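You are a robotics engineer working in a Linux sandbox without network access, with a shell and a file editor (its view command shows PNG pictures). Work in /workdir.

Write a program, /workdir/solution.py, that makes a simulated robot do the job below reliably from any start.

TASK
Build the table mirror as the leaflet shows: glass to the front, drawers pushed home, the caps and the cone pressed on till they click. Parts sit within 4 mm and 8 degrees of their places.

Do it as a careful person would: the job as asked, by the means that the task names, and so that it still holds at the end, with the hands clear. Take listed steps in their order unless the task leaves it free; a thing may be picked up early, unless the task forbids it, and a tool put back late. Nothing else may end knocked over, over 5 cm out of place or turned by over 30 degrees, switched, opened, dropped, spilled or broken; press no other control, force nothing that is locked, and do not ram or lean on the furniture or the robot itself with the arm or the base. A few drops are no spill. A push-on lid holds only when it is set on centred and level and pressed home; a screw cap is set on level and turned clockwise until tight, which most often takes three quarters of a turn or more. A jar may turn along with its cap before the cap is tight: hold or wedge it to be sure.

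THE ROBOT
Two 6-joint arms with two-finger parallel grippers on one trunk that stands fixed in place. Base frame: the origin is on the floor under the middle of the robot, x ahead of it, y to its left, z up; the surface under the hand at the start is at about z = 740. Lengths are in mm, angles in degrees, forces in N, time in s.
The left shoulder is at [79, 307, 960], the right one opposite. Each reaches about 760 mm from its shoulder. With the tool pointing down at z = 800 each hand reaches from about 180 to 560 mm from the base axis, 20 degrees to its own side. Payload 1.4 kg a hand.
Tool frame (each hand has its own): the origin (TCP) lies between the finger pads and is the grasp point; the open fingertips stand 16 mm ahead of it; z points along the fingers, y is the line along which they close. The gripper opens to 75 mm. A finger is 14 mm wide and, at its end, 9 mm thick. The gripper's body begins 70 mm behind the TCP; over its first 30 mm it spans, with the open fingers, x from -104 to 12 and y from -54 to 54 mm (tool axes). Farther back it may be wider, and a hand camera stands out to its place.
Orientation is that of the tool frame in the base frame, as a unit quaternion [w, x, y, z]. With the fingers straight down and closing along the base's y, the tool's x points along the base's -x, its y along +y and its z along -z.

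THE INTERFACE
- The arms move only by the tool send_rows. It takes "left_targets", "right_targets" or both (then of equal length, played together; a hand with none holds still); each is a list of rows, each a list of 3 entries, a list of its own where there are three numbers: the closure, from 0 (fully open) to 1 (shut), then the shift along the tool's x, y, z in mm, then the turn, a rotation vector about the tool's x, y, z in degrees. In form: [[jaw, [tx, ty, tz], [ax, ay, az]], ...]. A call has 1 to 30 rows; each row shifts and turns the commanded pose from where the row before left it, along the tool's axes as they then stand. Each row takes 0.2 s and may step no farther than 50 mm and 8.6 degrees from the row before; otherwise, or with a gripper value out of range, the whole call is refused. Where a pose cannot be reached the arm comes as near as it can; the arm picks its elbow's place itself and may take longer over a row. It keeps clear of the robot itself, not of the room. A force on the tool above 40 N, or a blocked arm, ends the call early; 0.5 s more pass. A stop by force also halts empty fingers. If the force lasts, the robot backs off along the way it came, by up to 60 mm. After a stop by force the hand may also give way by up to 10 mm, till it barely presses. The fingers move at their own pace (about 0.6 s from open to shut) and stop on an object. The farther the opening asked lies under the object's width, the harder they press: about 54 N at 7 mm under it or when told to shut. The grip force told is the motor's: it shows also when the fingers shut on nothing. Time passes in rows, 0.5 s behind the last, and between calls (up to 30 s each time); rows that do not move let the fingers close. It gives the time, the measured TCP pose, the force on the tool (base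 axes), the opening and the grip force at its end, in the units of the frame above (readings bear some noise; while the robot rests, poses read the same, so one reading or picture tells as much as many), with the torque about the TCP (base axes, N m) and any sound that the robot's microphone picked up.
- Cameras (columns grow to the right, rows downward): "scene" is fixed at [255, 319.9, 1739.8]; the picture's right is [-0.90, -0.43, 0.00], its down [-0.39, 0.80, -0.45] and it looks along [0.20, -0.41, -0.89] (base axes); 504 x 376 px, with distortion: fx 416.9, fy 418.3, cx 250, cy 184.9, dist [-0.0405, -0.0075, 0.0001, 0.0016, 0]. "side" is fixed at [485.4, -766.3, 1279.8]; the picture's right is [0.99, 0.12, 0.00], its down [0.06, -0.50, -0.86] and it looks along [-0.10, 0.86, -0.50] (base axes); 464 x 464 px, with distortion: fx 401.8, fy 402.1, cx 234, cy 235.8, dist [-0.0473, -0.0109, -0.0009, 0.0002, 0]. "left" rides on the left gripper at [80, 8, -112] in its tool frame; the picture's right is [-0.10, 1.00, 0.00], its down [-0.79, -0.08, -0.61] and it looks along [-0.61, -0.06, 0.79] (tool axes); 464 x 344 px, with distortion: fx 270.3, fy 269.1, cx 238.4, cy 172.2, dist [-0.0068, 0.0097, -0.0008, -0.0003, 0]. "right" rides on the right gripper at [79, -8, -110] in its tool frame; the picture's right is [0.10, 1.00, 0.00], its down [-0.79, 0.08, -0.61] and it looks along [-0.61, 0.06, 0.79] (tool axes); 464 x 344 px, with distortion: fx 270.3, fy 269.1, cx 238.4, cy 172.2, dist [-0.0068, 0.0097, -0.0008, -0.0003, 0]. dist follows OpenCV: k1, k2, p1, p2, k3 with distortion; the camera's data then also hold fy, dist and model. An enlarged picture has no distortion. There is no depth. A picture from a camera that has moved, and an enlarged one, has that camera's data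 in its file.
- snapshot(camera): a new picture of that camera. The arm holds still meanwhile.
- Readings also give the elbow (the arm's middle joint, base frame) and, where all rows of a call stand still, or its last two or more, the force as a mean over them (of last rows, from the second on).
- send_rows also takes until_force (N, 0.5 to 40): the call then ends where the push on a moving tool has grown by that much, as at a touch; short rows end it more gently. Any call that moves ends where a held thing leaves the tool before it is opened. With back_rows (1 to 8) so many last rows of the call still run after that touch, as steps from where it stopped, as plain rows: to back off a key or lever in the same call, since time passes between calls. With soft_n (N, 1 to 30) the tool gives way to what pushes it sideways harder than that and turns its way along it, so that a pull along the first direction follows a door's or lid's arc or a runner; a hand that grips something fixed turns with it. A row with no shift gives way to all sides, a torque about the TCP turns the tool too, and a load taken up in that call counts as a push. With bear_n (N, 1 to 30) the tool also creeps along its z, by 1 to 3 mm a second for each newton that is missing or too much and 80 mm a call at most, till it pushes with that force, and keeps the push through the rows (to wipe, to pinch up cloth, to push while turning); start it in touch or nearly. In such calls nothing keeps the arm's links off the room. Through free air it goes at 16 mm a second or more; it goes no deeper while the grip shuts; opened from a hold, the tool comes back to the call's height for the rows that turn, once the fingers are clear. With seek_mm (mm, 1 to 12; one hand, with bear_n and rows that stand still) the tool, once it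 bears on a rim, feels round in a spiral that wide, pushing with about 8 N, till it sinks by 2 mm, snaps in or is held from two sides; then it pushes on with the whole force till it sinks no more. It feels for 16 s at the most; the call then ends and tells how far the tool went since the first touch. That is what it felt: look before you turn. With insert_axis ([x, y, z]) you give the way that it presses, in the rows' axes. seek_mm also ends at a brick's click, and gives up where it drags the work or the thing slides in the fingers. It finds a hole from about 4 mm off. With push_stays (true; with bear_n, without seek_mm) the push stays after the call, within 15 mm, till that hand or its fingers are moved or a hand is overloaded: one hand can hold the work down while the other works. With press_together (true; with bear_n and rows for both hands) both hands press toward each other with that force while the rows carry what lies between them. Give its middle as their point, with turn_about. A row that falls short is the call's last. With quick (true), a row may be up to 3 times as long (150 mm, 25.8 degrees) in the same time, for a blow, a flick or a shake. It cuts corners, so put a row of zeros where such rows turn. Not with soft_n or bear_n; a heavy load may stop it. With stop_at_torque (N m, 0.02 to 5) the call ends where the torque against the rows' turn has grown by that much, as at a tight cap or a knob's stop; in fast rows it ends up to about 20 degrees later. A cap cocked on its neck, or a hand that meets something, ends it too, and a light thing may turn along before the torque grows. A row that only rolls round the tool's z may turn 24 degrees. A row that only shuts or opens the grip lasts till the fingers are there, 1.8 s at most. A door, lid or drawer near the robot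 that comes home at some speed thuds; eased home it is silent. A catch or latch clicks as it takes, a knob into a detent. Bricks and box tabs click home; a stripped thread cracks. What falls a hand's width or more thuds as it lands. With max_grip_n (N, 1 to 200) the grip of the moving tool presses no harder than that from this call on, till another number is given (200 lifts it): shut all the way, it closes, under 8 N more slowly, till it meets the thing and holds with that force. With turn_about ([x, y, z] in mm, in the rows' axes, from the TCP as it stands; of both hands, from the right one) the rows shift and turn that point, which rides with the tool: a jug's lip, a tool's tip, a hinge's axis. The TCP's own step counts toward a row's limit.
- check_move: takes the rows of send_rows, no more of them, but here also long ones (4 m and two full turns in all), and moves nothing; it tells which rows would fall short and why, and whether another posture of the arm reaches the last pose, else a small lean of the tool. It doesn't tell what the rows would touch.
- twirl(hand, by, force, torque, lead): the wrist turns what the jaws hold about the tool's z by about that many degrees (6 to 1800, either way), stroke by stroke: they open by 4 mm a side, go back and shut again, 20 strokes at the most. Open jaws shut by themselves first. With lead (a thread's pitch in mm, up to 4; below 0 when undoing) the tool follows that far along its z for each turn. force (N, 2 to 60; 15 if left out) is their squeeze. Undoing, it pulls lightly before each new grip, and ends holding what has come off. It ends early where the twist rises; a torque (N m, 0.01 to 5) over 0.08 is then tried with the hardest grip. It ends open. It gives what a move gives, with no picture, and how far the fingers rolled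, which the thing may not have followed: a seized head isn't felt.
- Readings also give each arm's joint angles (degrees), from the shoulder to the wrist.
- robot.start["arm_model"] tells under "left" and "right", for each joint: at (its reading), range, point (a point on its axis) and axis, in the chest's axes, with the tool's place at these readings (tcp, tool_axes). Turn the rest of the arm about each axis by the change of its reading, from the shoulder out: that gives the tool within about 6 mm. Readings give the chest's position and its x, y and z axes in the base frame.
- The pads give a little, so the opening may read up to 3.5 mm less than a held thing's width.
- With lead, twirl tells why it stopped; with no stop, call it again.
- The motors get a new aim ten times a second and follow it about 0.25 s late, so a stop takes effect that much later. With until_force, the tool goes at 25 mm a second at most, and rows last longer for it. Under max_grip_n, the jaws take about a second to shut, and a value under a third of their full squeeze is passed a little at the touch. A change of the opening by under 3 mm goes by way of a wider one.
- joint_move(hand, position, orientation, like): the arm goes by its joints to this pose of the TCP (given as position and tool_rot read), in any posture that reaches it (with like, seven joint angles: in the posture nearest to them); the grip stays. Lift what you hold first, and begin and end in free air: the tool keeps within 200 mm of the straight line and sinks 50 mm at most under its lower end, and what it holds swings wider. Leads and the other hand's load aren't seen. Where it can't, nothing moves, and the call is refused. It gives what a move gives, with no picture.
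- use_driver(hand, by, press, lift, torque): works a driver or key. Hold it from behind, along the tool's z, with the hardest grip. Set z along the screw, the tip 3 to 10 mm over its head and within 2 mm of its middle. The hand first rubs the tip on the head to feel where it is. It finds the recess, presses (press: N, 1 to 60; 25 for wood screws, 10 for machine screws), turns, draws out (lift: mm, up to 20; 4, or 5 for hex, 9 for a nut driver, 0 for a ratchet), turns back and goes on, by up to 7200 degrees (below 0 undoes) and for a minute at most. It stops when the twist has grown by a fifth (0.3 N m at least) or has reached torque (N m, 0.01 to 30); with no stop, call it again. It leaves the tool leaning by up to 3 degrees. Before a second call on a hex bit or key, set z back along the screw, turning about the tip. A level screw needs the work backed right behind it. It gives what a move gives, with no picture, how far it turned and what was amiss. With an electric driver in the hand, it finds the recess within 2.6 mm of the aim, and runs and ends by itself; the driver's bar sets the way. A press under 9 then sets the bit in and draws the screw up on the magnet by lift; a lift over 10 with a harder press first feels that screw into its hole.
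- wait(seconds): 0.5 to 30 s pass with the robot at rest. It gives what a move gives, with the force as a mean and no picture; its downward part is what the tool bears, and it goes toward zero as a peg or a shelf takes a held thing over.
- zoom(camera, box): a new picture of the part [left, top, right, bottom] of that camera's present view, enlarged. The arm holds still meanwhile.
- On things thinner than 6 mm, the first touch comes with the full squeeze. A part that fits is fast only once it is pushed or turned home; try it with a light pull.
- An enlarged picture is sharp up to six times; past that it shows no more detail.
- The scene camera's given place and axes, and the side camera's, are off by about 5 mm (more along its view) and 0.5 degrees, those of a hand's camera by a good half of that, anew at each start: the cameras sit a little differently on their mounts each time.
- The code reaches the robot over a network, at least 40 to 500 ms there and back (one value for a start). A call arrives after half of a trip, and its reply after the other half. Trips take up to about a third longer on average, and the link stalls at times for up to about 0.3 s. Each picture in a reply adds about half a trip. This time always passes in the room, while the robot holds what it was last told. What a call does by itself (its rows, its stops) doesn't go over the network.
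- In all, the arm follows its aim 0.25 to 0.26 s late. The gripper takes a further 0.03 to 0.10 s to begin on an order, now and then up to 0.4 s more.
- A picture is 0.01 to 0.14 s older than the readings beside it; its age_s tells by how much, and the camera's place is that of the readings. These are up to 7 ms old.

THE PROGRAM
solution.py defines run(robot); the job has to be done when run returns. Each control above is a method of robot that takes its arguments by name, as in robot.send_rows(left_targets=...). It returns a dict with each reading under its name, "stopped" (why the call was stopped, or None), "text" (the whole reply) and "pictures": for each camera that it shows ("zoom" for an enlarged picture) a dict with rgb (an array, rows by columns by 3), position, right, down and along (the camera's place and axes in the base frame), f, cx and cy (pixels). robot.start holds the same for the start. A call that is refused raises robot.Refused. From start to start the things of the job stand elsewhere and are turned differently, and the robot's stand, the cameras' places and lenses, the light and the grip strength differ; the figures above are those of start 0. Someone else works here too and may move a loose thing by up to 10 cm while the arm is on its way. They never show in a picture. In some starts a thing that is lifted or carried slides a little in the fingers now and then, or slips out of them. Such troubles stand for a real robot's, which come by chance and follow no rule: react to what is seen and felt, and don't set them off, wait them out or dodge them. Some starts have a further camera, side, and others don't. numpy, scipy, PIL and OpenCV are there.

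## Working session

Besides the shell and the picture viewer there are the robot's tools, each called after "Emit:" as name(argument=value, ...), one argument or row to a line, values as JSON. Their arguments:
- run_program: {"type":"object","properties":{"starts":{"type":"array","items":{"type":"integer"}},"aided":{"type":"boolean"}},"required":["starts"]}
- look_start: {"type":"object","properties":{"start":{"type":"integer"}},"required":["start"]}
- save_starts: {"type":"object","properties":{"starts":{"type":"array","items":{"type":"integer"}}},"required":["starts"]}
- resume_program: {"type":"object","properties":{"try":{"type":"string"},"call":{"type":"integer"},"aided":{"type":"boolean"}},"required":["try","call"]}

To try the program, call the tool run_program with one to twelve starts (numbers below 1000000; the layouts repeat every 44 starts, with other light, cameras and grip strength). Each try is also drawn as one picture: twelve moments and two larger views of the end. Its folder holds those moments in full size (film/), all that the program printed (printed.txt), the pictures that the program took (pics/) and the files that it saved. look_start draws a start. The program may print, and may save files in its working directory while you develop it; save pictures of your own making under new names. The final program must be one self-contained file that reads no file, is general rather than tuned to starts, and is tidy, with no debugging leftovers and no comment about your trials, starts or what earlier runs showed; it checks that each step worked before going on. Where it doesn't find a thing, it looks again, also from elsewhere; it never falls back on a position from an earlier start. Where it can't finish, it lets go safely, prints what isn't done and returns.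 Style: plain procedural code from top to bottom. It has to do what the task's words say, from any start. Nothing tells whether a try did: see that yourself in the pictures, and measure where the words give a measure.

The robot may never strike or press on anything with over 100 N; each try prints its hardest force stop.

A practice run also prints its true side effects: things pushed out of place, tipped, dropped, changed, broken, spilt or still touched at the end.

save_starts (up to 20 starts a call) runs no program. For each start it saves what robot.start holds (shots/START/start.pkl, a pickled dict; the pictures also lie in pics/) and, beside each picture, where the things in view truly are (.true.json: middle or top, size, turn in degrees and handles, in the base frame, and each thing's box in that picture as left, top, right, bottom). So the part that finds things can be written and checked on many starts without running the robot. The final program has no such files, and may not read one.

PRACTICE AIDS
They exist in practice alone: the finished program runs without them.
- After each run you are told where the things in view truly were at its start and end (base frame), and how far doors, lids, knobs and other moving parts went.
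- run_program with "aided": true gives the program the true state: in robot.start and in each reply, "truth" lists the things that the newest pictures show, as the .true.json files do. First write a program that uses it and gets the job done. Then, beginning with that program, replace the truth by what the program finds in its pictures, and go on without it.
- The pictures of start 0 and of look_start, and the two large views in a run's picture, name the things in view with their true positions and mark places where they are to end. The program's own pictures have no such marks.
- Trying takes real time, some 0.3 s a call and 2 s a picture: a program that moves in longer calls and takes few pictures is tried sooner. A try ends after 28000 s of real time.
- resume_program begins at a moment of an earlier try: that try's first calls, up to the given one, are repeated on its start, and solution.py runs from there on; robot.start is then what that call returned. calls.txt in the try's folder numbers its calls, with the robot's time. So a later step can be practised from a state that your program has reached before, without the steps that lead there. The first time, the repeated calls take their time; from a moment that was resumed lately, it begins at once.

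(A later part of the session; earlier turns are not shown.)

Emit:
run_program(
  starts=[20,21,22,23,24,25,26,27],
)

```text
start 20: the program ran to its end; ended at 792 s after 525 calls; force stops 0; side effects: none; picture: runs/033_start20/film.png
truly, at the start (base frame, mm): cream drawer chest middle [433.0, -34.0, 785.0], turned -38.0 degrees; green mini drawer middle [363.0, 237.0, 765.0], turned 160.0 degrees; pink mini drawer middle [522.0, 187.0, 765.0], turned 164.0 degrees; purple mini drawer middle [363.0, 125.0, 765.0], turned -90.0 degrees; gold mirror post middle [445.0, -205.0, 805.0], turned -90.0 degrees; gold mirror post middle [445.0, -285.0, 805.0], turned -90.0 degrees; round pink mirror middle [535.0, -245.0, 812.0], turned -90.0 degrees; blue earring dish middle [276.0, 22.0, 754.0], turned -127.0 degrees; white post cap middle [345.0, -180.0, 759.0], turned -90.0 degrees; white post cap middle [345.0, -240.0, 759.0], turned -90.0 degrees; yellow ring cone middle [345.0, -318.0, 773.0], turned -21.0 degrees; wooden parts stand middle [490.0, -245.0, 781.0], turned -90.0 degrees; white washing basket middle [525.0, 440.0, 785.0], turned 180.0 degrees; lilac t-shirt middle [548.0, 448.0, 788.0]; green felt board middle [435.0, -40.0, 744.0], turned -90.0 degrees; folded lilac t-shirt middle [469.0, -534.0, 769.0], turned -89.0 degrees
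truly, at the end (base frame, mm): cream drawer chest middle [461.0, -49.0, 785.0], turned -90.0 degrees; green mini drawer middle [452.0, 16.0, 777.0], turned -90.0 degrees; pink mini drawer middle [454.0, -48.0, 777.0], turned -91.0 degrees; purple mini drawer middle [455.0, -112.0, 777.0], turned -90.0 degrees; gold mirror post middle [487.0, -122.0, 854.0], turned -90.0 degrees; gold mirror post middle [487.0, 26.0, 853.0], turned -90.0 degrees; round pink mirror middle [487.0, -48.0, 885.0], turned -90.0 degrees; blue earring dish middle [441.0, -9.0, 808.0], turned -23.0 degrees; white post cap middle [487.0, -121.0, 910.0], turned 7.0 degrees; white post cap middle [487.0, 25.0, 910.0], turned -45.0 degrees; yellow ring cone middle [439.0, -99.0, 825.0], turned -96.0 degrees; folded lilac t-shirt middle [469.0, -534.0, 769.0], turned -89.0 degrees; wooden parts stand middle [490.0, -245.0, 781.0], turned -90.0 degrees; folded lilac t-shirt middle [486.0, -529.0, 749.0], turned -91.0 degrees; white washing basket middle [525.0, 440.0, 785.0], turned 180.0 degrees
Trouble: the cap 1 is not seen where it was
The mirror is built.

start 21: the program ran to its end; ended at 1485 s after 694 calls; force stops 0; side effects: none; picture: runs/033_start21/film.png
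truly, at the start (base frame, mm): cream drawer chest middle [378.0, 11.0, 785.0], turned -28.0 degrees; green mini drawer middle [284.0, 289.0, 765.0], turned -94.0 degrees; pink mini drawer middle [431.0, 279.0, 765.0], turned -94.0 degrees; purple mini drawer middle [278.0, 199.0, 765.0], turned -94.0 degrees; gold mirror post middle [339.0, -136.0, 805.0], turned -94.0 degrees; gold mirror post middle [333.0, -216.0, 805.0], turned -94.0 degrees; round pink mirror middle [426.0, -182.0, 812.0], turned -94.0 degrees; blue earring dish middle [482.0, 175.0, 756.0], turned -153.0 degrees; white post cap middle [240.0, -104.0, 759.0], turned -94.0 degrees; white post cap middle [236.0, -164.0, 759.0], turned -94.0 degrees; yellow ring cone middle [239.0, -214.0, 773.0], turned 4.0 degrees; wooden parts stand middle [381.0, -179.0, 781.0], turned -94.0 degrees; green felt board middle [339.0, 30.0, 744.0], turned -94.0 degrees; folded lilac t-shirt middle [369.0, -484.0, 769.0], turned -89.0 degrees; folded lilac t-shirt middle [386.0, -479.0, 749.0], turned -91.0 degrees; table mirror leaflet middle [669.0, -46.0, 873.0], turned -95.0 degrees
truly, at the end (base frame, mm): cream drawer chest middle [376.0, 43.0, 785.0], turned -153.0 degrees; green mini drawer middle [430.0, 79.0, 777.0], turned -152.0 degrees; pink mini drawer middle [373.0, 49.0, 777.0], turned -154.0 degrees; purple mini drawer middle [316.0, 21.0, 777.0], turned -153.0 degrees; gold mirror post middle [321.0, -13.0, 853.0], turned 27.0 degrees; gold mirror post middle [454.0, 53.0, 853.0], turned -153.0 degrees; round pink mirror middle [388.0, 20.0, 885.0], turned -154.0 degrees; blue earring dish middle [404.0, 79.0, 808.0], turned 69.0 degrees; white post cap middle [454.0, 53.0, 910.0], turned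 108.0 degrees; white post cap middle [238.0, 305.0, 759.0], turned -155.0 degrees; yellow ring cone middle [321.0, 40.0, 825.0], turned 3.0 degrees; folded lilac t-shirt middle [369.0, -484.0, 769.0], turned -89.0 degrees; folded lilac t-shirt middle [386.0, -479.0, 749.0], turned -91.0 degrees; white washing basket middle [425.0, 490.0, 785.0], turned 180.0 degrees; lilac t-shirt middle [448.0, 498.0, 788.0]; wooden parts stand middle [381.0, -179.0, 781.0], turned -94.0 degrees
Trouble: the left hand has no free way
Trouble: the right hand has no free way
Trouble: the place for the cap 1 is not where it was
Trouble: the place for the cap 1 is not where it was
Trouble: the place for the cap 1 is not where it was
Trouble: the place for the cap 1 is not where it was
Trouble: the place for the cap 1 is not where it was
Trouble: the place for the cap 1 is not where it was
Trouble: the place for the cap 1 is not where it was
Trouble: the place for the cap 1 is not where it was
Trouble: the place for the cap 1 is not where it was
Not done: cap 1

start 22: the program ran to its end; ended at 937 s after 595 calls; force stops 0; side effects: none; picture: runs/033_start22/film.png
truly, at the start (base frame, mm): cream drawer chest middle [394.0, -105.0, 785.0], turned 171.0 degrees; green mini drawer middle [263.0, 148.0, 765.0], turned -90.0 degrees; pink mini drawer middle [410.0, 148.0, 765.0], turned -90.0 degrees; purple mini drawer middle [263.0, 58.0, 765.0], turned -90.0 degrees; gold mirror post middle [344.0, -272.0, 805.0], turned -90.0 degrees; gold mirror post middle [344.0, -352.0, 805.0], turned -90.0 degrees; round pink mirror middle [434.0, -312.0, 812.0], turned -90.0 degrees; blue earring dish middle [394.0, 33.0, 756.0], turned 135.0 degrees; white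 post cap middle [244.0, -247.0, 759.0], turned -90.0 degrees; white post cap middle [244.0, -307.0, 759.0], turned -90.0 degrees; yellow ring cone middle [244.0, -367.0, 773.0], turned -90.0 degrees; wooden parts stand middle [389.0, -312.0, 781.0], turned -90.0 degrees; green felt board middle [334.0, -107.0, 744.0], turned -90.0 degrees; table mirror leaflet middle [637.0, -64.0, 873.0], turned -97.0 degrees; folded lilac t-shirt middle [369.0, -634.0, 769.0], turned -89.0 degrees; folded lilac t-shirt middle [386.0, -629.0, 749.0], turned -91.0 degrees
truly, at the end (base frame, mm): cream drawer chest middle [408.0, -100.0, 785.0], turned -92.0 degrees; green mini drawer middle [401.0, -36.0, 777.0], turned -91.0 degrees; pink mini drawer middle [399.0, -100.0, 777.0], turned -93.0 degrees; purple mini drawer middle [398.0, -164.0, 777.0], turned -91.0 degrees; gold mirror post middle [432.0, -175.0, 853.0], turned -92.0 degrees; gold mirror post middle [436.0, -27.0, 853.0], turned 88.0 degrees; round pink mirror middle [434.0, -101.0, 885.0], turned -92.0 degrees; blue earring dish middle [389.0, -60.0, 808.0], turned 133.0 degrees; white post cap middle [432.0, -175.0, 910.0], turned -153.0 degrees; white post cap middle [436.0, -27.0, 910.0], turned 72.0 degrees; yellow ring cone middle [385.0, -150.0, 825.0], turned -4.0 degrees; wooden parts stand middle [389.0, -312.0, 781.0], turned -90.0 degrees; white washing basket middle [425.0, 340.0, 785.0], turned 180.0 degrees; lilac t-shirt middle [448.0, 348.0, 788.0]; green felt board middle [334.0, -107.0, 744.0], turned -90.0 degrees; folded lilac t-shirt middle [369.0, -634.0, 769.0], turned -89.0 degrees
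Trouble: the purple drawer is not seen where it was
The mirror is built.

start 23: the program ran to its end; ended at 1010 s after 554 calls; force stops 0; side effects: none; picture: runs/033_start23/film.png
truly, at the start (base frame, mm): cream drawer chest middle [482.0, -46.0, 785.0], turned -115.0 degrees; green mini drawer middle [322.0, 138.0, 765.0], turned 14.0 degrees; pink mini drawer middle [464.0, 121.0, 765.0], turned -93.0 degrees; purple mini drawer middle [314.0, 38.0, 765.0], turned -93.0 degrees; gold mirror post middle [381.0, -296.0, 805.0], turned -93.0 degrees; gold mirror post middle [377.0, -376.0, 805.0], turned -93.0 degrees; round pink mirror middle [469.0, -340.0, 812.0], turned -93.0 degrees; blue earring dish middle [314.0, -177.0, 756.0], turned 53.0 degrees; white post cap middle [296.0, -258.0, 759.0], turned -39.0 degrees; white post cap middle [279.0, -326.0, 759.0], turned -93.0 degrees; yellow ring cone middle [277.0, -386.0, 773.0], turned -93.0 degrees; green felt board middle [378.0, -131.0, 744.0], turned -93.0 degrees; folded lilac t-shirt middle [419.0, -634.0, 769.0], turned -89.0 degrees; folded lilac t-shirt middle [436.0, -629.0, 749.0], turned -91.0 degrees; wooden parts stand middle [424.0, -338.0, 781.0], turned -93.0 degrees
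truly, at the end (base frame, mm): cream drawer chest middle [464.0, -112.0, 785.0], turned -92.0 degrees; green mini drawer middle [460.0, -48.0, 777.0], turned -92.0 degrees; pink mini drawer middle [457.0, -111.0, 777.0], turned -92.0 degrees; purple mini drawer middle [452.0, -174.0, 777.0], turned -92.0 degrees; gold mirror post middle [487.0, -187.0, 853.0], turned 88.0 degrees; gold mirror post middle [493.0, -39.0, 853.0], turned 88.0 degrees; round pink mirror middle [490.0, -113.0, 885.0], turned -92.0 degrees; blue earring dish middle [446.0, -70.0, 808.0], turned 80.0 degrees; white post cap middle [487.0, -187.0, 910.0], turned -10.0 degrees; white post cap middle [493.0, -38.0, 910.0], turned -95.0 degrees; yellow ring cone middle [440.0, -161.0, 825.0], turned -170.0 degrees; wooden parts stand middle [424.0, -338.0, 781.0], turned -93.0 degrees; white washing basket middle [475.0, 345.0, 785.0], turned 178.0 degrees; lilac t-shirt middle [498.0, 350.0, 787.0]; green felt board middle [378.0, -130.0, 744.0], turned -93.0 degrees; folded lilac t-shirt middle [419.0, -634.0, 769.0], turned -89.0 degrees
The mirror is built.

start 24: the program ran to its end; ended at 922 s after 568 calls; force stops 0; side effects: none; picture: runs/033_start24/film.png
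truly, at the start (base frame, mm): cream drawer chest middle [445.0, -71.0, 785.0], turned -91.0 degrees; green mini drawer middle [334.0, 194.0, 765.0], turned 123.0 degrees; pink mini drawer middle [479.0, 174.0, 765.0], turned -91.0 degrees; purple mini drawer middle [331.0, 86.0, 765.0], turned -91.0 degrees; gold mirror post middle [407.0, -245.0, 805.0], turned -91.0 degrees; gold mirror post middle [406.0, -325.0, 805.0], turned -91.0 degrees; round pink mirror middle [496.0, -287.0, 812.0], turned -91.0 degrees; blue earring dish middle [488.0, 87.0, 756.0], turned -91.0 degrees; white post cap middle [308.0, -218.0, 759.0], turned -91.0 degrees; white post cap middle [307.0, -278.0, 759.0], turned -91.0 degrees; yellow ring cone middle [306.0, -338.0, 773.0], turned -91.0 degrees; wooden parts stand middle [451.0, -286.0, 781.0], turned -91.0 degrees; green felt board middle [400.0, -80.0, 744.0], turned -91.0 degrees; folded lilac t-shirt middle [419.0, -584.0, 769.0], turned -89.0 degrees; folded lilac t-shirt middle [436.0, -579.0, 749.0], turned -91.0 degrees; table mirror leaflet middle [722.0, -153.0, 873.0], turned -85.0 degrees
truly, at the end (base frame, mm): cream drawer chest middle [425.0, -74.0, 785.0], turned -131.0 degrees; green mini drawer middle [462.0, -21.0, 777.0], turned -132.0 degrees; pink mini drawer middle [420.0, -69.0, 777.0], turned -131.0 degrees; purple mini drawer middle [377.0, -117.0, 777.0], turned -130.0 degrees; gold mirror post middle [493.0, -35.0, 853.0], turned -131.0 degrees; gold mirror post middle [395.0, -146.0, 853.0], turned 49.0 degrees; round pink mirror middle [444.0, -91.0, 885.0], turned -131.0 degrees; blue earring dish middle [437.0, -32.0, 808.0], turned -148.0 degrees; white post cap middle [395.0, -146.0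, 910.0], turned -87.0 degrees; white post cap middle [493.0, -35.0, 910.0], turned -102.0 degrees; yellow ring cone middle [375.0, -97.0, 825.0], turned 168.0 degrees; wooden parts stand middle [452.0, -286.0, 781.0], turned -91.0 degrees; white washing basket middle [475.0, 390.0, 785.0], turned -180.0 degrees; lilac t-shirt middle [497.0, 398.0, 788.0]; folded lilac t-shirt middle [419.0, -584.0, 769.0], turned -89.0 degrees; folded lilac t-shirt middle [436.0, -579.0, 749.0], turned -91.0 degrees
Trouble: not well seated: green drawer
Trouble: not well seated: mirror
The mirror is built.

start 25: the program ran to its end; ended at 918 s after 501 calls; force stops 0; side effects: none; picture: runs/033_start25/film.png
truly, at the start (base frame, mm): cream drawer chest middle [446.0, -66.0, 785.0], turned 72.0 degrees; green mini drawer middle [292.0, 183.0, 765.0], turned -90.0 degrees; pink mini drawer middle [439.0, 182.0, 765.0], turned -90.0 degrees; purple mini drawer middle [292.0, 93.0, 765.0], turned -90.0 degrees; gold mirror post middle [372.0, -237.0, 805.0], turned -90.0 degrees; gold mirror post middle [372.0, -317.0, 805.0], turned -90.0 degrees; round pink mirror middle [462.0, -278.0, 812.0], turned -90.0 degrees; blue earring dish middle [283.0, 9.0, 756.0], turned 89.0 degrees; white post cap middle [272.0, -212.0, 759.0], turned -90.0 degrees; white post cap middle [272.0, -272.0, 759.0], turned -90.0 degrees; yellow ring cone middle [259.0, -348.0, 773.0], turned 4.0 degrees; wooden parts stand middle [417.0, -277.0, 781.0], turned -90.0 degrees; green felt board middle [363.0, -72.0, 744.0], turned -90.0 degrees; folded lilac t-shirt middle [419.0, -584.0, 769.0], turned -89.0 degrees; folded lilac t-shirt middle [436.0, -579.0, 749.0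], turned -91.0 degrees; table mirror leaflet middle [675.0, 19.0, 873.0], turned -87.0 degrees
truly, at the end (base frame, mm): cream drawer chest middle [392.0, -77.0, 785.0], turned -153.0 degrees; green mini drawer middle [445.0, -41.0, 777.0], turned -152.0 degrees; pink mini drawer middle [389.0, -70.0, 777.0], turned -154.0 degrees; purple mini drawer middle [331.0, -100.0, 777.0], turned -152.0 degrees; gold mirror post middle [470.0, -67.0, 853.0], turned -153.0 degrees; gold mirror post middle [337.0, -134.0, 853.0], turned 27.0 degrees; round pink mirror middle [404.0, -101.0, 885.0], turned -153.0 degrees; blue earring dish middle [419.0, -42.0, 808.0], turned 145.0 degrees; white post cap middle [337.0, -134.0, 910.0], turned -168.0 degrees; white post cap middle [470.0, -67.0, 910.0], turned -138.0 degrees; yellow ring cone middle [337.0, -80.0, 825.0], turned -134.0 degrees; wooden parts stand middle [417.0, -277.0, 781.0], turned -90.0 degrees; white washing basket middle [475.0, 390.0, 785.0], turned 180.0 degrees; lilac t-shirt middle [498.0, 398.0, 788.0]; folded lilac t-shirt middle [419.0, -584.0, 769.0], turned -89.0 degrees; folded lilac t-shirt middle [436.0, -579.0, 749.0], turned -91.0 degrees
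The mirror is built.

start 26: the program ran to its end; ended at 979 s after 633 calls; force stops 1, the hardest at 40 N; side effects: none; picture: runs/033_start26/film.png
truly, at the start (base frame, mm): cream drawer chest middle [597.0, 89.0, 785.0], turned -99.0 degrees; green mini drawer middle [421.0, 326.0, 765.0], turned -91.0 degrees; pink mini drawer middle [581.0, 339.0, 765.0], turned 70.0 degrees; purple mini drawer middle [419.0, 236.0, 765.0], turned -91.0 degrees; gold mirror post middle [494.0, -96.0, 805.0], turned -91.0 degrees; gold mirror post middle [493.0, -176.0, 805.0], turned -91.0 degrees; round pink mirror middle [583.0, -138.0, 812.0], turned -91.0 degrees; blue earring dish middle [432.0, 135.0, 756.0], turned 64.0 degrees; white post cap middle [411.0, -59.0, 759.0], turned -63.0 degrees; white post cap middle [393.0, -129.0, 759.0], turned -91.0 degrees; yellow ring cone middle [392.0, -189.0, 773.0], turned -91.0 degrees; green felt board middle [488.0, 69.0, 744.0], turned -91.0 degrees; folded lilac t-shirt middle [519.0, -434.0, 769.0], turned -89.0 degrees; folded lilac t-shirt middle [536.0, -429.0, 749.0], turned -91.0 degrees; wooden parts stand middle [538.0, -137.0, 781.0], turned -91.0 degrees
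truly, at the end (base frame, mm): cream drawer chest middle [403.0, 98.0, 785.0], turned -91.0 degrees; green mini drawer middle [397.0, 163.0, 777.0], turned -91.0 degrees; pink mini drawer middle [396.0, 99.0, 777.0], turned -91.0 degrees; purple mini drawer middle [395.0, 34.0, 777.0], turned -92.0 degrees; gold mirror post middle [430.0, 172.0, 853.0], turned -91.0 degrees; gold mirror post middle [429.0, 24.0, 853.0], turned -91.0 degrees; round pink mirror middle [429.0, 98.0, 885.0], turned -90.0 degrees; blue earring dish middle [385.0, 138.0, 808.0], turned 64.0 degrees; white post cap middle [429.0, 24.0, 910.0], turned -124.0 degrees; white post cap middle [430.0, 172.0, 910.0], turned 178.0 degrees; yellow ring cone middle [381.0, 49.0, 825.0], turned -167.0 degrees; folded lilac t-shirt middle [519.0, -434.0, 769.0], turned -89.0 degrees; folded lilac t-shirt middle [536.0, -429.0, 749.0], turned -91.0 degrees
Trouble: the left arm was stopped: stopped in row 1 (left hand): the force on the tool passed its limit at 40 N (the readings are from after the stop); the commanded pose is now the measured one
Trouble: the chest cannot be brought to its place
Trouble: the chest cannot be brought to its place
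Trouble: the chest cannot be brought to its place
Trouble: the pink drawer cannot be put there as it lies in the fingers
The mirror is built.

start 27: the program ran to its end; ended at 909 s after 518 calls; force stops 0; side effects: none; picture: runs/033_start27/film.png
truly, at the start (base frame, mm): cream drawer chest middle [507.0, 55.0, 785.0], turned 166.0 degrees; green mini drawer middle [440.0, 299.0, 765.0], turned -95.0 degrees; pink mini drawer middle [587.0, 287.0, 765.0], turned -95.0 degrees; purple mini drawer middle [433.0, 209.0, 765.0], turned -95.0 degrees; gold mirror post middle [488.0, -127.0, 805.0], turned -95.0 degrees; gold mirror post middle [481.0, -206.0, 805.0], turned -95.0 degrees; round pink mirror middle [574.0, -174.0, 812.0], turned -95.0 degrees; blue earring dish middle [361.0, 70.0, 756.0], turned 84.0 degrees; white post cap middle [390.0, -94.0, 759.0], turned -95.0 degrees; white post cap middle [385.0, -153.0, 759.0], turned -95.0 degrees; yellow ring cone middle [380.0, -213.0, 773.0], turned -95.0 degrees; wooden parts stand middle [529.0, -170.0, 781.0], turned -95.0 degrees; green felt board middle [491.0, 39.0, 744.0], turned -95.0 degrees; white washing basket middle [575.0, 490.0, 785.0], turned -180.0 degrees; lilac t-shirt middle [597.0, 498.0, 788.0]
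truly, at the end (base frame, mm): cream drawer chest middle [481.0, 36.0, 785.0], turned -95.0 degrees; green mini drawer middle [479.0, 99.0, 777.0], turned -95.0 degrees; pink mini drawer middle [474.0, 37.0, 777.0], turned -94.0 degrees; purple mini drawer middle [469.0, -27.0, 777.0], turned -96.0 degrees; gold mirror post middle [513.0, 108.0, 853.0], turned -95.0 degrees; gold mirror post middle [500.0, -40.0, 853.0], turned -95.0 degrees; round pink mirror middle [507.0, 35.0, 885.0], turned -95.0 degrees; blue earring dish middle [465.0, 77.0, 808.0], turned 20.0 degrees; white post cap middle [500.0, -40.0, 910.0], turned -68.0 degrees; white post cap middle [348.0, -226.0, 759.0], turned -84.0 degrees; yellow ring cone middle [455.0, -12.0, 825.0], turned -159.0 degrees; folded lilac t-shirt middle [519.0, -484.0, 769.0], turned -89.0 degrees
Trouble: the cap 2 is not seen where it was
Trouble: the cap 2 cannot be put by
Trouble: the cap 2 cannot be put by
Trouble: the cap 2 cannot be put by
Trouble: the cap 2 cannot be put by
Trouble: the cap 2 cannot be put by
Trouble: the cap 2 cannot be put by
Trouble: the cap 2 cannot be put by
Trouble: the cap 2 cannot be put by
Trouble: the cap 2 cannot be put by
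Not done: cap 2
```

```bash
cd /workdir; ls runs/033_start21; grep -n "TROUBLE" runs/033_start21/debug.txt | head -5; awk '/TROUBLE/{c++} c>=0' runs/033_start21/debug.txt | grep -v "^\[[0-9]*\]   [lr] " | sed -n '/BRING cap/,$p' | head -90 | cut -c1-200
```

```text
calls.txt
dbg
debug.txt
film
film.png
pics
printed.txt
replies.pkl
solution.py
states.pkl
726:[472] TROUBLE the left hand has no free way
795:[520] TROUBLE the right hand has no free way
812:[535] TROUBLE the place for the cap 1 is not where it was
830:[551] TROUBLE the place for the cap 1 is not where it was
848:[567] TROUBLE the place for the cap 1 is not where it was
[464] BRING cap 2 t=1447
[464] TAKE cap 2 left pitch -12 w 26.6 cost 1.2 t=1448
[467] LOOK l cap 2 found fix [1.4 0.1 0.9] m 497/564 0.78(0.81,0.95,33)
[467]    cap 2 moved [-0.3 -0.3 -0.  -0.  -0.  -0. ] inchest [187.8  71.6  -0.1] r[  0.2  -0.  153.4]
[469] LOOK l cap 2 found fix [-0.2  0.1  0. ] m 254/313
[469]    cap 2 moved [-0.  -0.1 -0.   0.  -0.  -0. ] inchest [187.8  71.7  -0.2] r[  0.3  -0.  153.4]
[472] APPROACH t=1468
[472] TROUBLE the left hand has no free way
[472] RECOVER t=1468
[476] SURVEY t=1478
[484] STOCK missing [] chest est [375.6  47.8 785. ] y-153.4 t0.0
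[484] NEXT_STEP t=1506
[484] BRING cap 2 t=1506
[484] APPROACH t=1506
[489] LOOK r chest found fix [ 0.4 -1.   0. ] m 300/424 0.58(0.70,0.75,324)
[489]    chest moved [-0.4 -0.1  0.   0.   0.   0.1] est [375.2  47.7 785. ] y-153.3 t0.0
[490] LOOK l chest found fix [-1.3 -2.   0.4] m 511/721 0.55(0.87,0.47,28) 0.56(0.89,0.47,28)
[490]    chest moved [ 0.8  0.2  0.   0.   0.  -0.1] est [376.   47.8 785. ] y-153.4 t0.0
[490]    held cap 2 slid [ 0.6 -0.   0.3  0.   0.4  0. ] inchest [-72.   27.6 218.3] r[0.4 0.  0.1]
[491] LINE_UP t=1544
[492] LOOK r chest found fix [-0.2  0.1 -0. ] m 302/420 0.59(0.71,0.75,324)
[492]    chest moved [-0.4 -0.4  0.   0.   0.   0. ] est [375.6  47.5 785. ] y-153.4 t0.0
[494] LOOK l chest found fix [-0.4 -0.9 -1.3] m 782/1017 0.48(0.83,0.40,130) 0.49(0.84,0.40,133)
[494]    chest moved [0.4 0.2 0.  0.  0.  0.1] est [376.   47.7 785. ] y-153.3 t0.0
[494]    held cap 2 slid [ 0.   0.  -0.7  0.   0.4  0. ] inchest [-73.2  26.5 170.7] r[-0.2  0.2 -0.4]
[495] ACROSS r 0.71(0.82,0.81,114) 0.44(0.90,0.27,20) held cap 2 by [-0.6  0.2  1.5  0.   0.   0. ] inchest [-73.8  26.6 172.2] r[-0.2  0.2 -0.4]
[497] LOOK r chest found fix [0.  0.  0.1] m 292/412 0.58(0.70,0.75,314)
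[497]    chest moved [-0.8 -0.4  0.   0.   0.  -0.1] est [375.2  47.4 785. ] y-153.4 t0.0
[499] LOOK l chest found fix [ 0.1 -0.2 -0.5] m 769/988 0.50(0.84,0.42,135) 0.52(0.84,0.45,132)
[499]    chest moved [ 0.7  0.2  0.   0.   0.  -0. ] est [375.9  47.6 785. ] y-153.4 t0.0
[499]    held cap 2 slid [-0.2 -0.1  0.3  0.1 -0.5  0. ] inchest [-74.2  26.2 164.7] r[-0.3 -0.4  0. ]
[500] ACROSS r 0.70(0.84,0.77,105) 0.45(0.84,0.34,19) held cap 2 by [ 0.   0.  -0.1  0.   0.   0. ] inchest [-74.2  26.2 164.6] r[-0.3 -0.4  0. ]
[501]    lag [-0.3 -0.7  0.1]
[502]    lag [ 0.7 -0.5 -3.5]
[502] WENT_IN cap 2 ['snap']
[502] LET_GO t=1575
[505] INSPECT left t=1582
[507] LOOK l chest found fix [ 1.1  1.3 -0.3] m 1026/1342 0.53(0.72,0.63,341)
[507]    chest moved [-0.1 -0.4  0.   0.   0.  -0.1] est [375.8  47.2 785. ] y-153.5 t0.0
[507] MEASURE cap 2 True 0.73(0.87,0.78,153) off [0.  0.4 2.6] inchest [-74.5  26.9 152.9] r[-0.2  2.   0. ]
[507] NEXT_STEP t=1585
[507] BRING cap 1 t=1585
[507] TAKE cap 1 left pitch -12 w 26.6 cost 1.0 t=1585
[512] LOOK l cap 1 found fix [1.3 0.9 0.9] m 336/388 0.73(0.76,0.96,32)
[512]    cap 1 moved [-0.8  0.1 -0.1  0.  -0.1 -0. ] inchest [218.3 123.    0. ] r[  0.5  -0.5 153.5]
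[514] LOOK l cap 1 found fix [-0.5  0.4 -0.8] m 219/257
[514]    cap 1 moved [-0.3 -0.3 -0.1 -0.  -0.   0. ] inchest [218.8 123.1  -0.1] r[  0.5  -0.5 153.5]
[518] APPROACH t=1608
[520] TROUBLE the right hand has no free way
[520] RECOVER t=1623
[521] SURVEY t=1627
[529] STOCK missing [] chest est [375.6  47.8 785. ] y-153.4 t0.0
[529] NEXT_STEP t=1648
[529] BRING cap 1 t=1648
[529] APPROACH t=1648
[535] LOOK r chest hidden fix [0.1 0.6 0. ] m 261/322 0.00(0.00,0.00,0)
[535] TROUBLE the place for the cap 1 is not where it was
[535] RECOVER t=1691
[536] SURVEY t=1695
[545] STOCK missing [] chest est [375.6  47.8 785. ] y-153.3 t0.0
[545] NEXT_STEP t=1741
[545] BRING cap 1 t=1741
[545] APPROACH t=1741
[551] LOOK r chest hidden fix [-0.3  0.2 -0.1] m 279/340 0.26(0.88,0.00,17)
[551] TROUBLE the place for the cap 1 is not where it was
[551] RECOVER t=1790
[552] SURVEY t=1794
[561] STOCK missing [] chest est [375.6  47.8 785. ] y-153.3 t0.0
[561] NEXT_STEP t=1834
[561] BRING cap 1 t=1834
[561] APPROACH t=1834
[567] LOOK r chest hidden fix [-0.1 -0.  -0.1] m 266/322 0.18(0.58,0.00,9)
[567] TROUBLE the place for the cap 1 is not where it was
[567] RECOVER t=1877
[568] SURVEY t=1879
[577] STOCK missing [] chest est [375.7  47.8 785. ] y-153.3 t0.0
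[577] NEXT_STEP t=1912
[577] BRING cap 1 t=1912
[577] APPROACH t=1912
[583] LOOK r chest hidden fix [-0.1  0.  -0. ] m 266/322 0.00(0.00,0.00,0)
[583] TROUBLE the place for the cap 1 is not where it was
[583] RECOVER t=1954
[584] SURVEY t=1956
[593] STOCK missing [] chest est [375.7  47.8 785. ] y-153.3 t0.0
[593] NEXT_STEP t=1992
[593] BRING cap 1 t=1992
[593] APPROACH t=1992
[599] LOOK r chest hidden fix [-0.1 -0.  -0. ] m 266/323 0.15(0.51,0.00,7)
[599] TROUBLE the place for the cap 1 is not where it was
[599] RECOVER t=2031
```

```bash
cd /workdir; grep -v "^\[[0-9]*\]   [lr] " runs/033_start27/debug.txt | sed -n '/BRING cap 2/,$p' | head -70 | cut -c1-220
```

```text
[437] BRING cap 2 t=1185
[437] TAKE cap 2 left pitch 30 w 26.6 cost 0.7 t=1185
[440] LOOK l cap 2 gone fix [-0.6  0.3 -1.5] m 459/567 0.02(0.05,0.00,33)
[440] TROUBLE the cap 2 is not seen where it was
[440] RECOVER t=1198
[442] SURVEY t=1203
[450] SEEK cap 2 1 0.56(0.62,0.87,18) 0.46(0.51,0.87,18) 0.52(0.56,0.91,17) 0.52(0.55,0.92,17) 0.56(0.63,0.83,22) 0.48(0.56,0.81,18) 0.46(0.51,0.88,22) 0.52(0.58,0.86,18) 0.49(0.51,0.93,20) 0.49(0.53,0.89,21) 0.53(0.54,0
[450] STOCK missing [] chest est [479.1  28.5 785. ] y-94.8 t0.0
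[450] NEXT_STEP t=1233
[450] EXAMINE cap 2 t=1233
[453] LOOK r board found fix [ 1.1  0.7 -0.2] m 586/657
[456] LOOK r board found fix [ 0.5 -1.6 -0. ] m 582/660
[456] SEEK cap 2 2 0.55(0.65,0.78,170) 0.55(0.65,0.77,170) 0.52(0.62,0.78,201) 0.36(0.42,0.79,180) 0.57(0.68,0.78,170) 0.56(0.67,0.78,169) 0.59(0.68,0.80,205) 0.56(0.66,0.79,169) 0.36(0.43,0.76,180) 0.54(0.65,0.77,200) 0
[456] BRING cap 2 t=1251
[456] TROUBLE the cap 2 cannot be put by
[456] RECOVER t=1262
[458] SURVEY t=1278
[464] STOCK missing [] chest est [479.1  28.5 785. ] y-94.9 t0.0
[464] NEXT_STEP t=1287
[464] BRING cap 2 t=1287
[464] TROUBLE the cap 2 cannot be put by
[464] RECOVER t=1297
[465] SURVEY t=1308
[470] STOCK missing [] chest est [479.1  28.5 785. ] y-94.9 t0.0
[470] NEXT_STEP t=1314
[470] BRING cap 2 t=1314
[470] TROUBLE the cap 2 cannot be put by
[470] RECOVER t=1326
[471] SURVEY t=1339
[476] STOCK missing [] chest est [479.1  28.5 785. ] y-94.9 t0.0
[476] NEXT_STEP t=1345
[476] BRING cap 2 t=1345
[476] TROUBLE the cap 2 cannot be put by
[476] RECOVER t=1356
[477] SURVEY t=1367
[482] STOCK missing [] chest est [479.1  28.5 785. ] y-94.9 t0.0
[482] NEXT_STEP t=1374
[482] BRING cap 2 t=1374
[482] TROUBLE the cap 2 cannot be put by
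[482] RECOVER t=1385
[483] SURVEY t=1395
[488] STOCK missing [] chest est [479.1  28.5 785. ] y-94.9 t0.0
[488] NEXT_STEP t=1400
[488] BRING cap 2 t=1400
[488] TROUBLE the cap 2 cannot be put by
[488] RECOVER t=1410
[489] SURVEY t=1420
[494] STOCK missing [] chest est [479.1  28.5 785. ] y-94.9 t0.0
[494] NEXT_STEP t=1424
[494] BRING cap 2 t=1424
[494] TROUBLE the cap 2 cannot be put by
[494] RECOVER t=1436
[495] SURVEY t=1445
[500] STOCK missing [] chest est [479.1  28.5 785. ] y-94.9 t0.0
[500] NEXT_STEP t=1450
[500] BRING cap 2 t=1450
[500] TROUBLE the cap 2 cannot be put by
[500] RECOVER t=1461
[501] SURVEY t=1472
[506] STOCK missing [] chest est [479.1  28.5 785. ] y-94.9 t0.0
[506] NEXT_STEP t=1477
[506] BRING cap 2 t=1477
[506] TROUBLE the cap 2 cannot be put by
[506] RECOVER t=1490
[507] SURVEY t=1500
[512] STOCK missing [] chest est [479.1  28.5 785. ] y-94.9 t0.0
[512] RECOVER t=1505
[513] SURVEY t=1507
[518] STOCK missing [] chest est [479.1  28.5 785. ] y-94.9 t0.0
[518] END t=1511 cpu=196
```

```bash
cd /workdir; grep "SEEK cap 2" runs/033_start27/debug.txt | sed 's/0\.[0-9]*([^)]*) //g' | cut -c1-200; ls runs/033_start27/dbg | sed -n '/04[45]/p' | tr '\n' ' '; ls runs/033_start21/dbg | sed -n '/05[23]/p' | tr '\n' ' '; cat tools/mont.py; python3 tools/mont.py v/m.png 1 1.5 runs/033_start27/dbg/0456e.jpg runs/033_start21/dbg/0535.jpg
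```

```text
[11] SEEK cap 2 1 at [ 383.2 -161.9  758.9] up [-0.  0.  1.] t1 true []
[450] SEEK cap 2 1 at [ 345.9 -234.9  758.9] up [-0.  0.  1.] t1 true []
[456] SEEK cap 2 2 at [ 345.4 -234.3  754.3] up [ 0. -0. -1.] t177 true []
0044.jpg 0440.jpg 0450s.jpg 0453.jpg 0456.jpg 0456e.jpg 0529s.jpg 0535.jpg import sys, cv2, numpy as np
def mont(files, out, cols=3, scale=1.0, label=True):
    ims=[cv2.imread(f) if isinstance(f,str) else f for f in files]
    ims=[cv2.resize(i,None,fx=scale,fy=scale,interpolation=cv2.INTER_CUBIC if scale>1 else cv2.INTER_AREA) for i in ims]
    h=max(i.shape[0] for i in ims); w=max(i.shape[1] for i in ims)
    rows=(len(ims)+cols-1)//cols
    M=np.zeros((rows*h,cols*w,3),np.uint8)
    for k,i in enumerate(ims):
        r,c=divmod(k,cols); M[r*h:r*h+i.shape[0],c*w:c*w+i.shape[1]]=i
        if label and isinstance(files[k],str):
            cv2.putText(M,'/'.join(files[k].split('/')[-3::2])[-26:-4],(c*w+3,r*h+12),0,0.4,(0,255,255),1)
    cv2.imwrite(out,M)
if __name__=='__main__':
    mont(sys.argv[4:],sys.argv[1],int(sys.argv[2]),float(sys.argv[3]))
```

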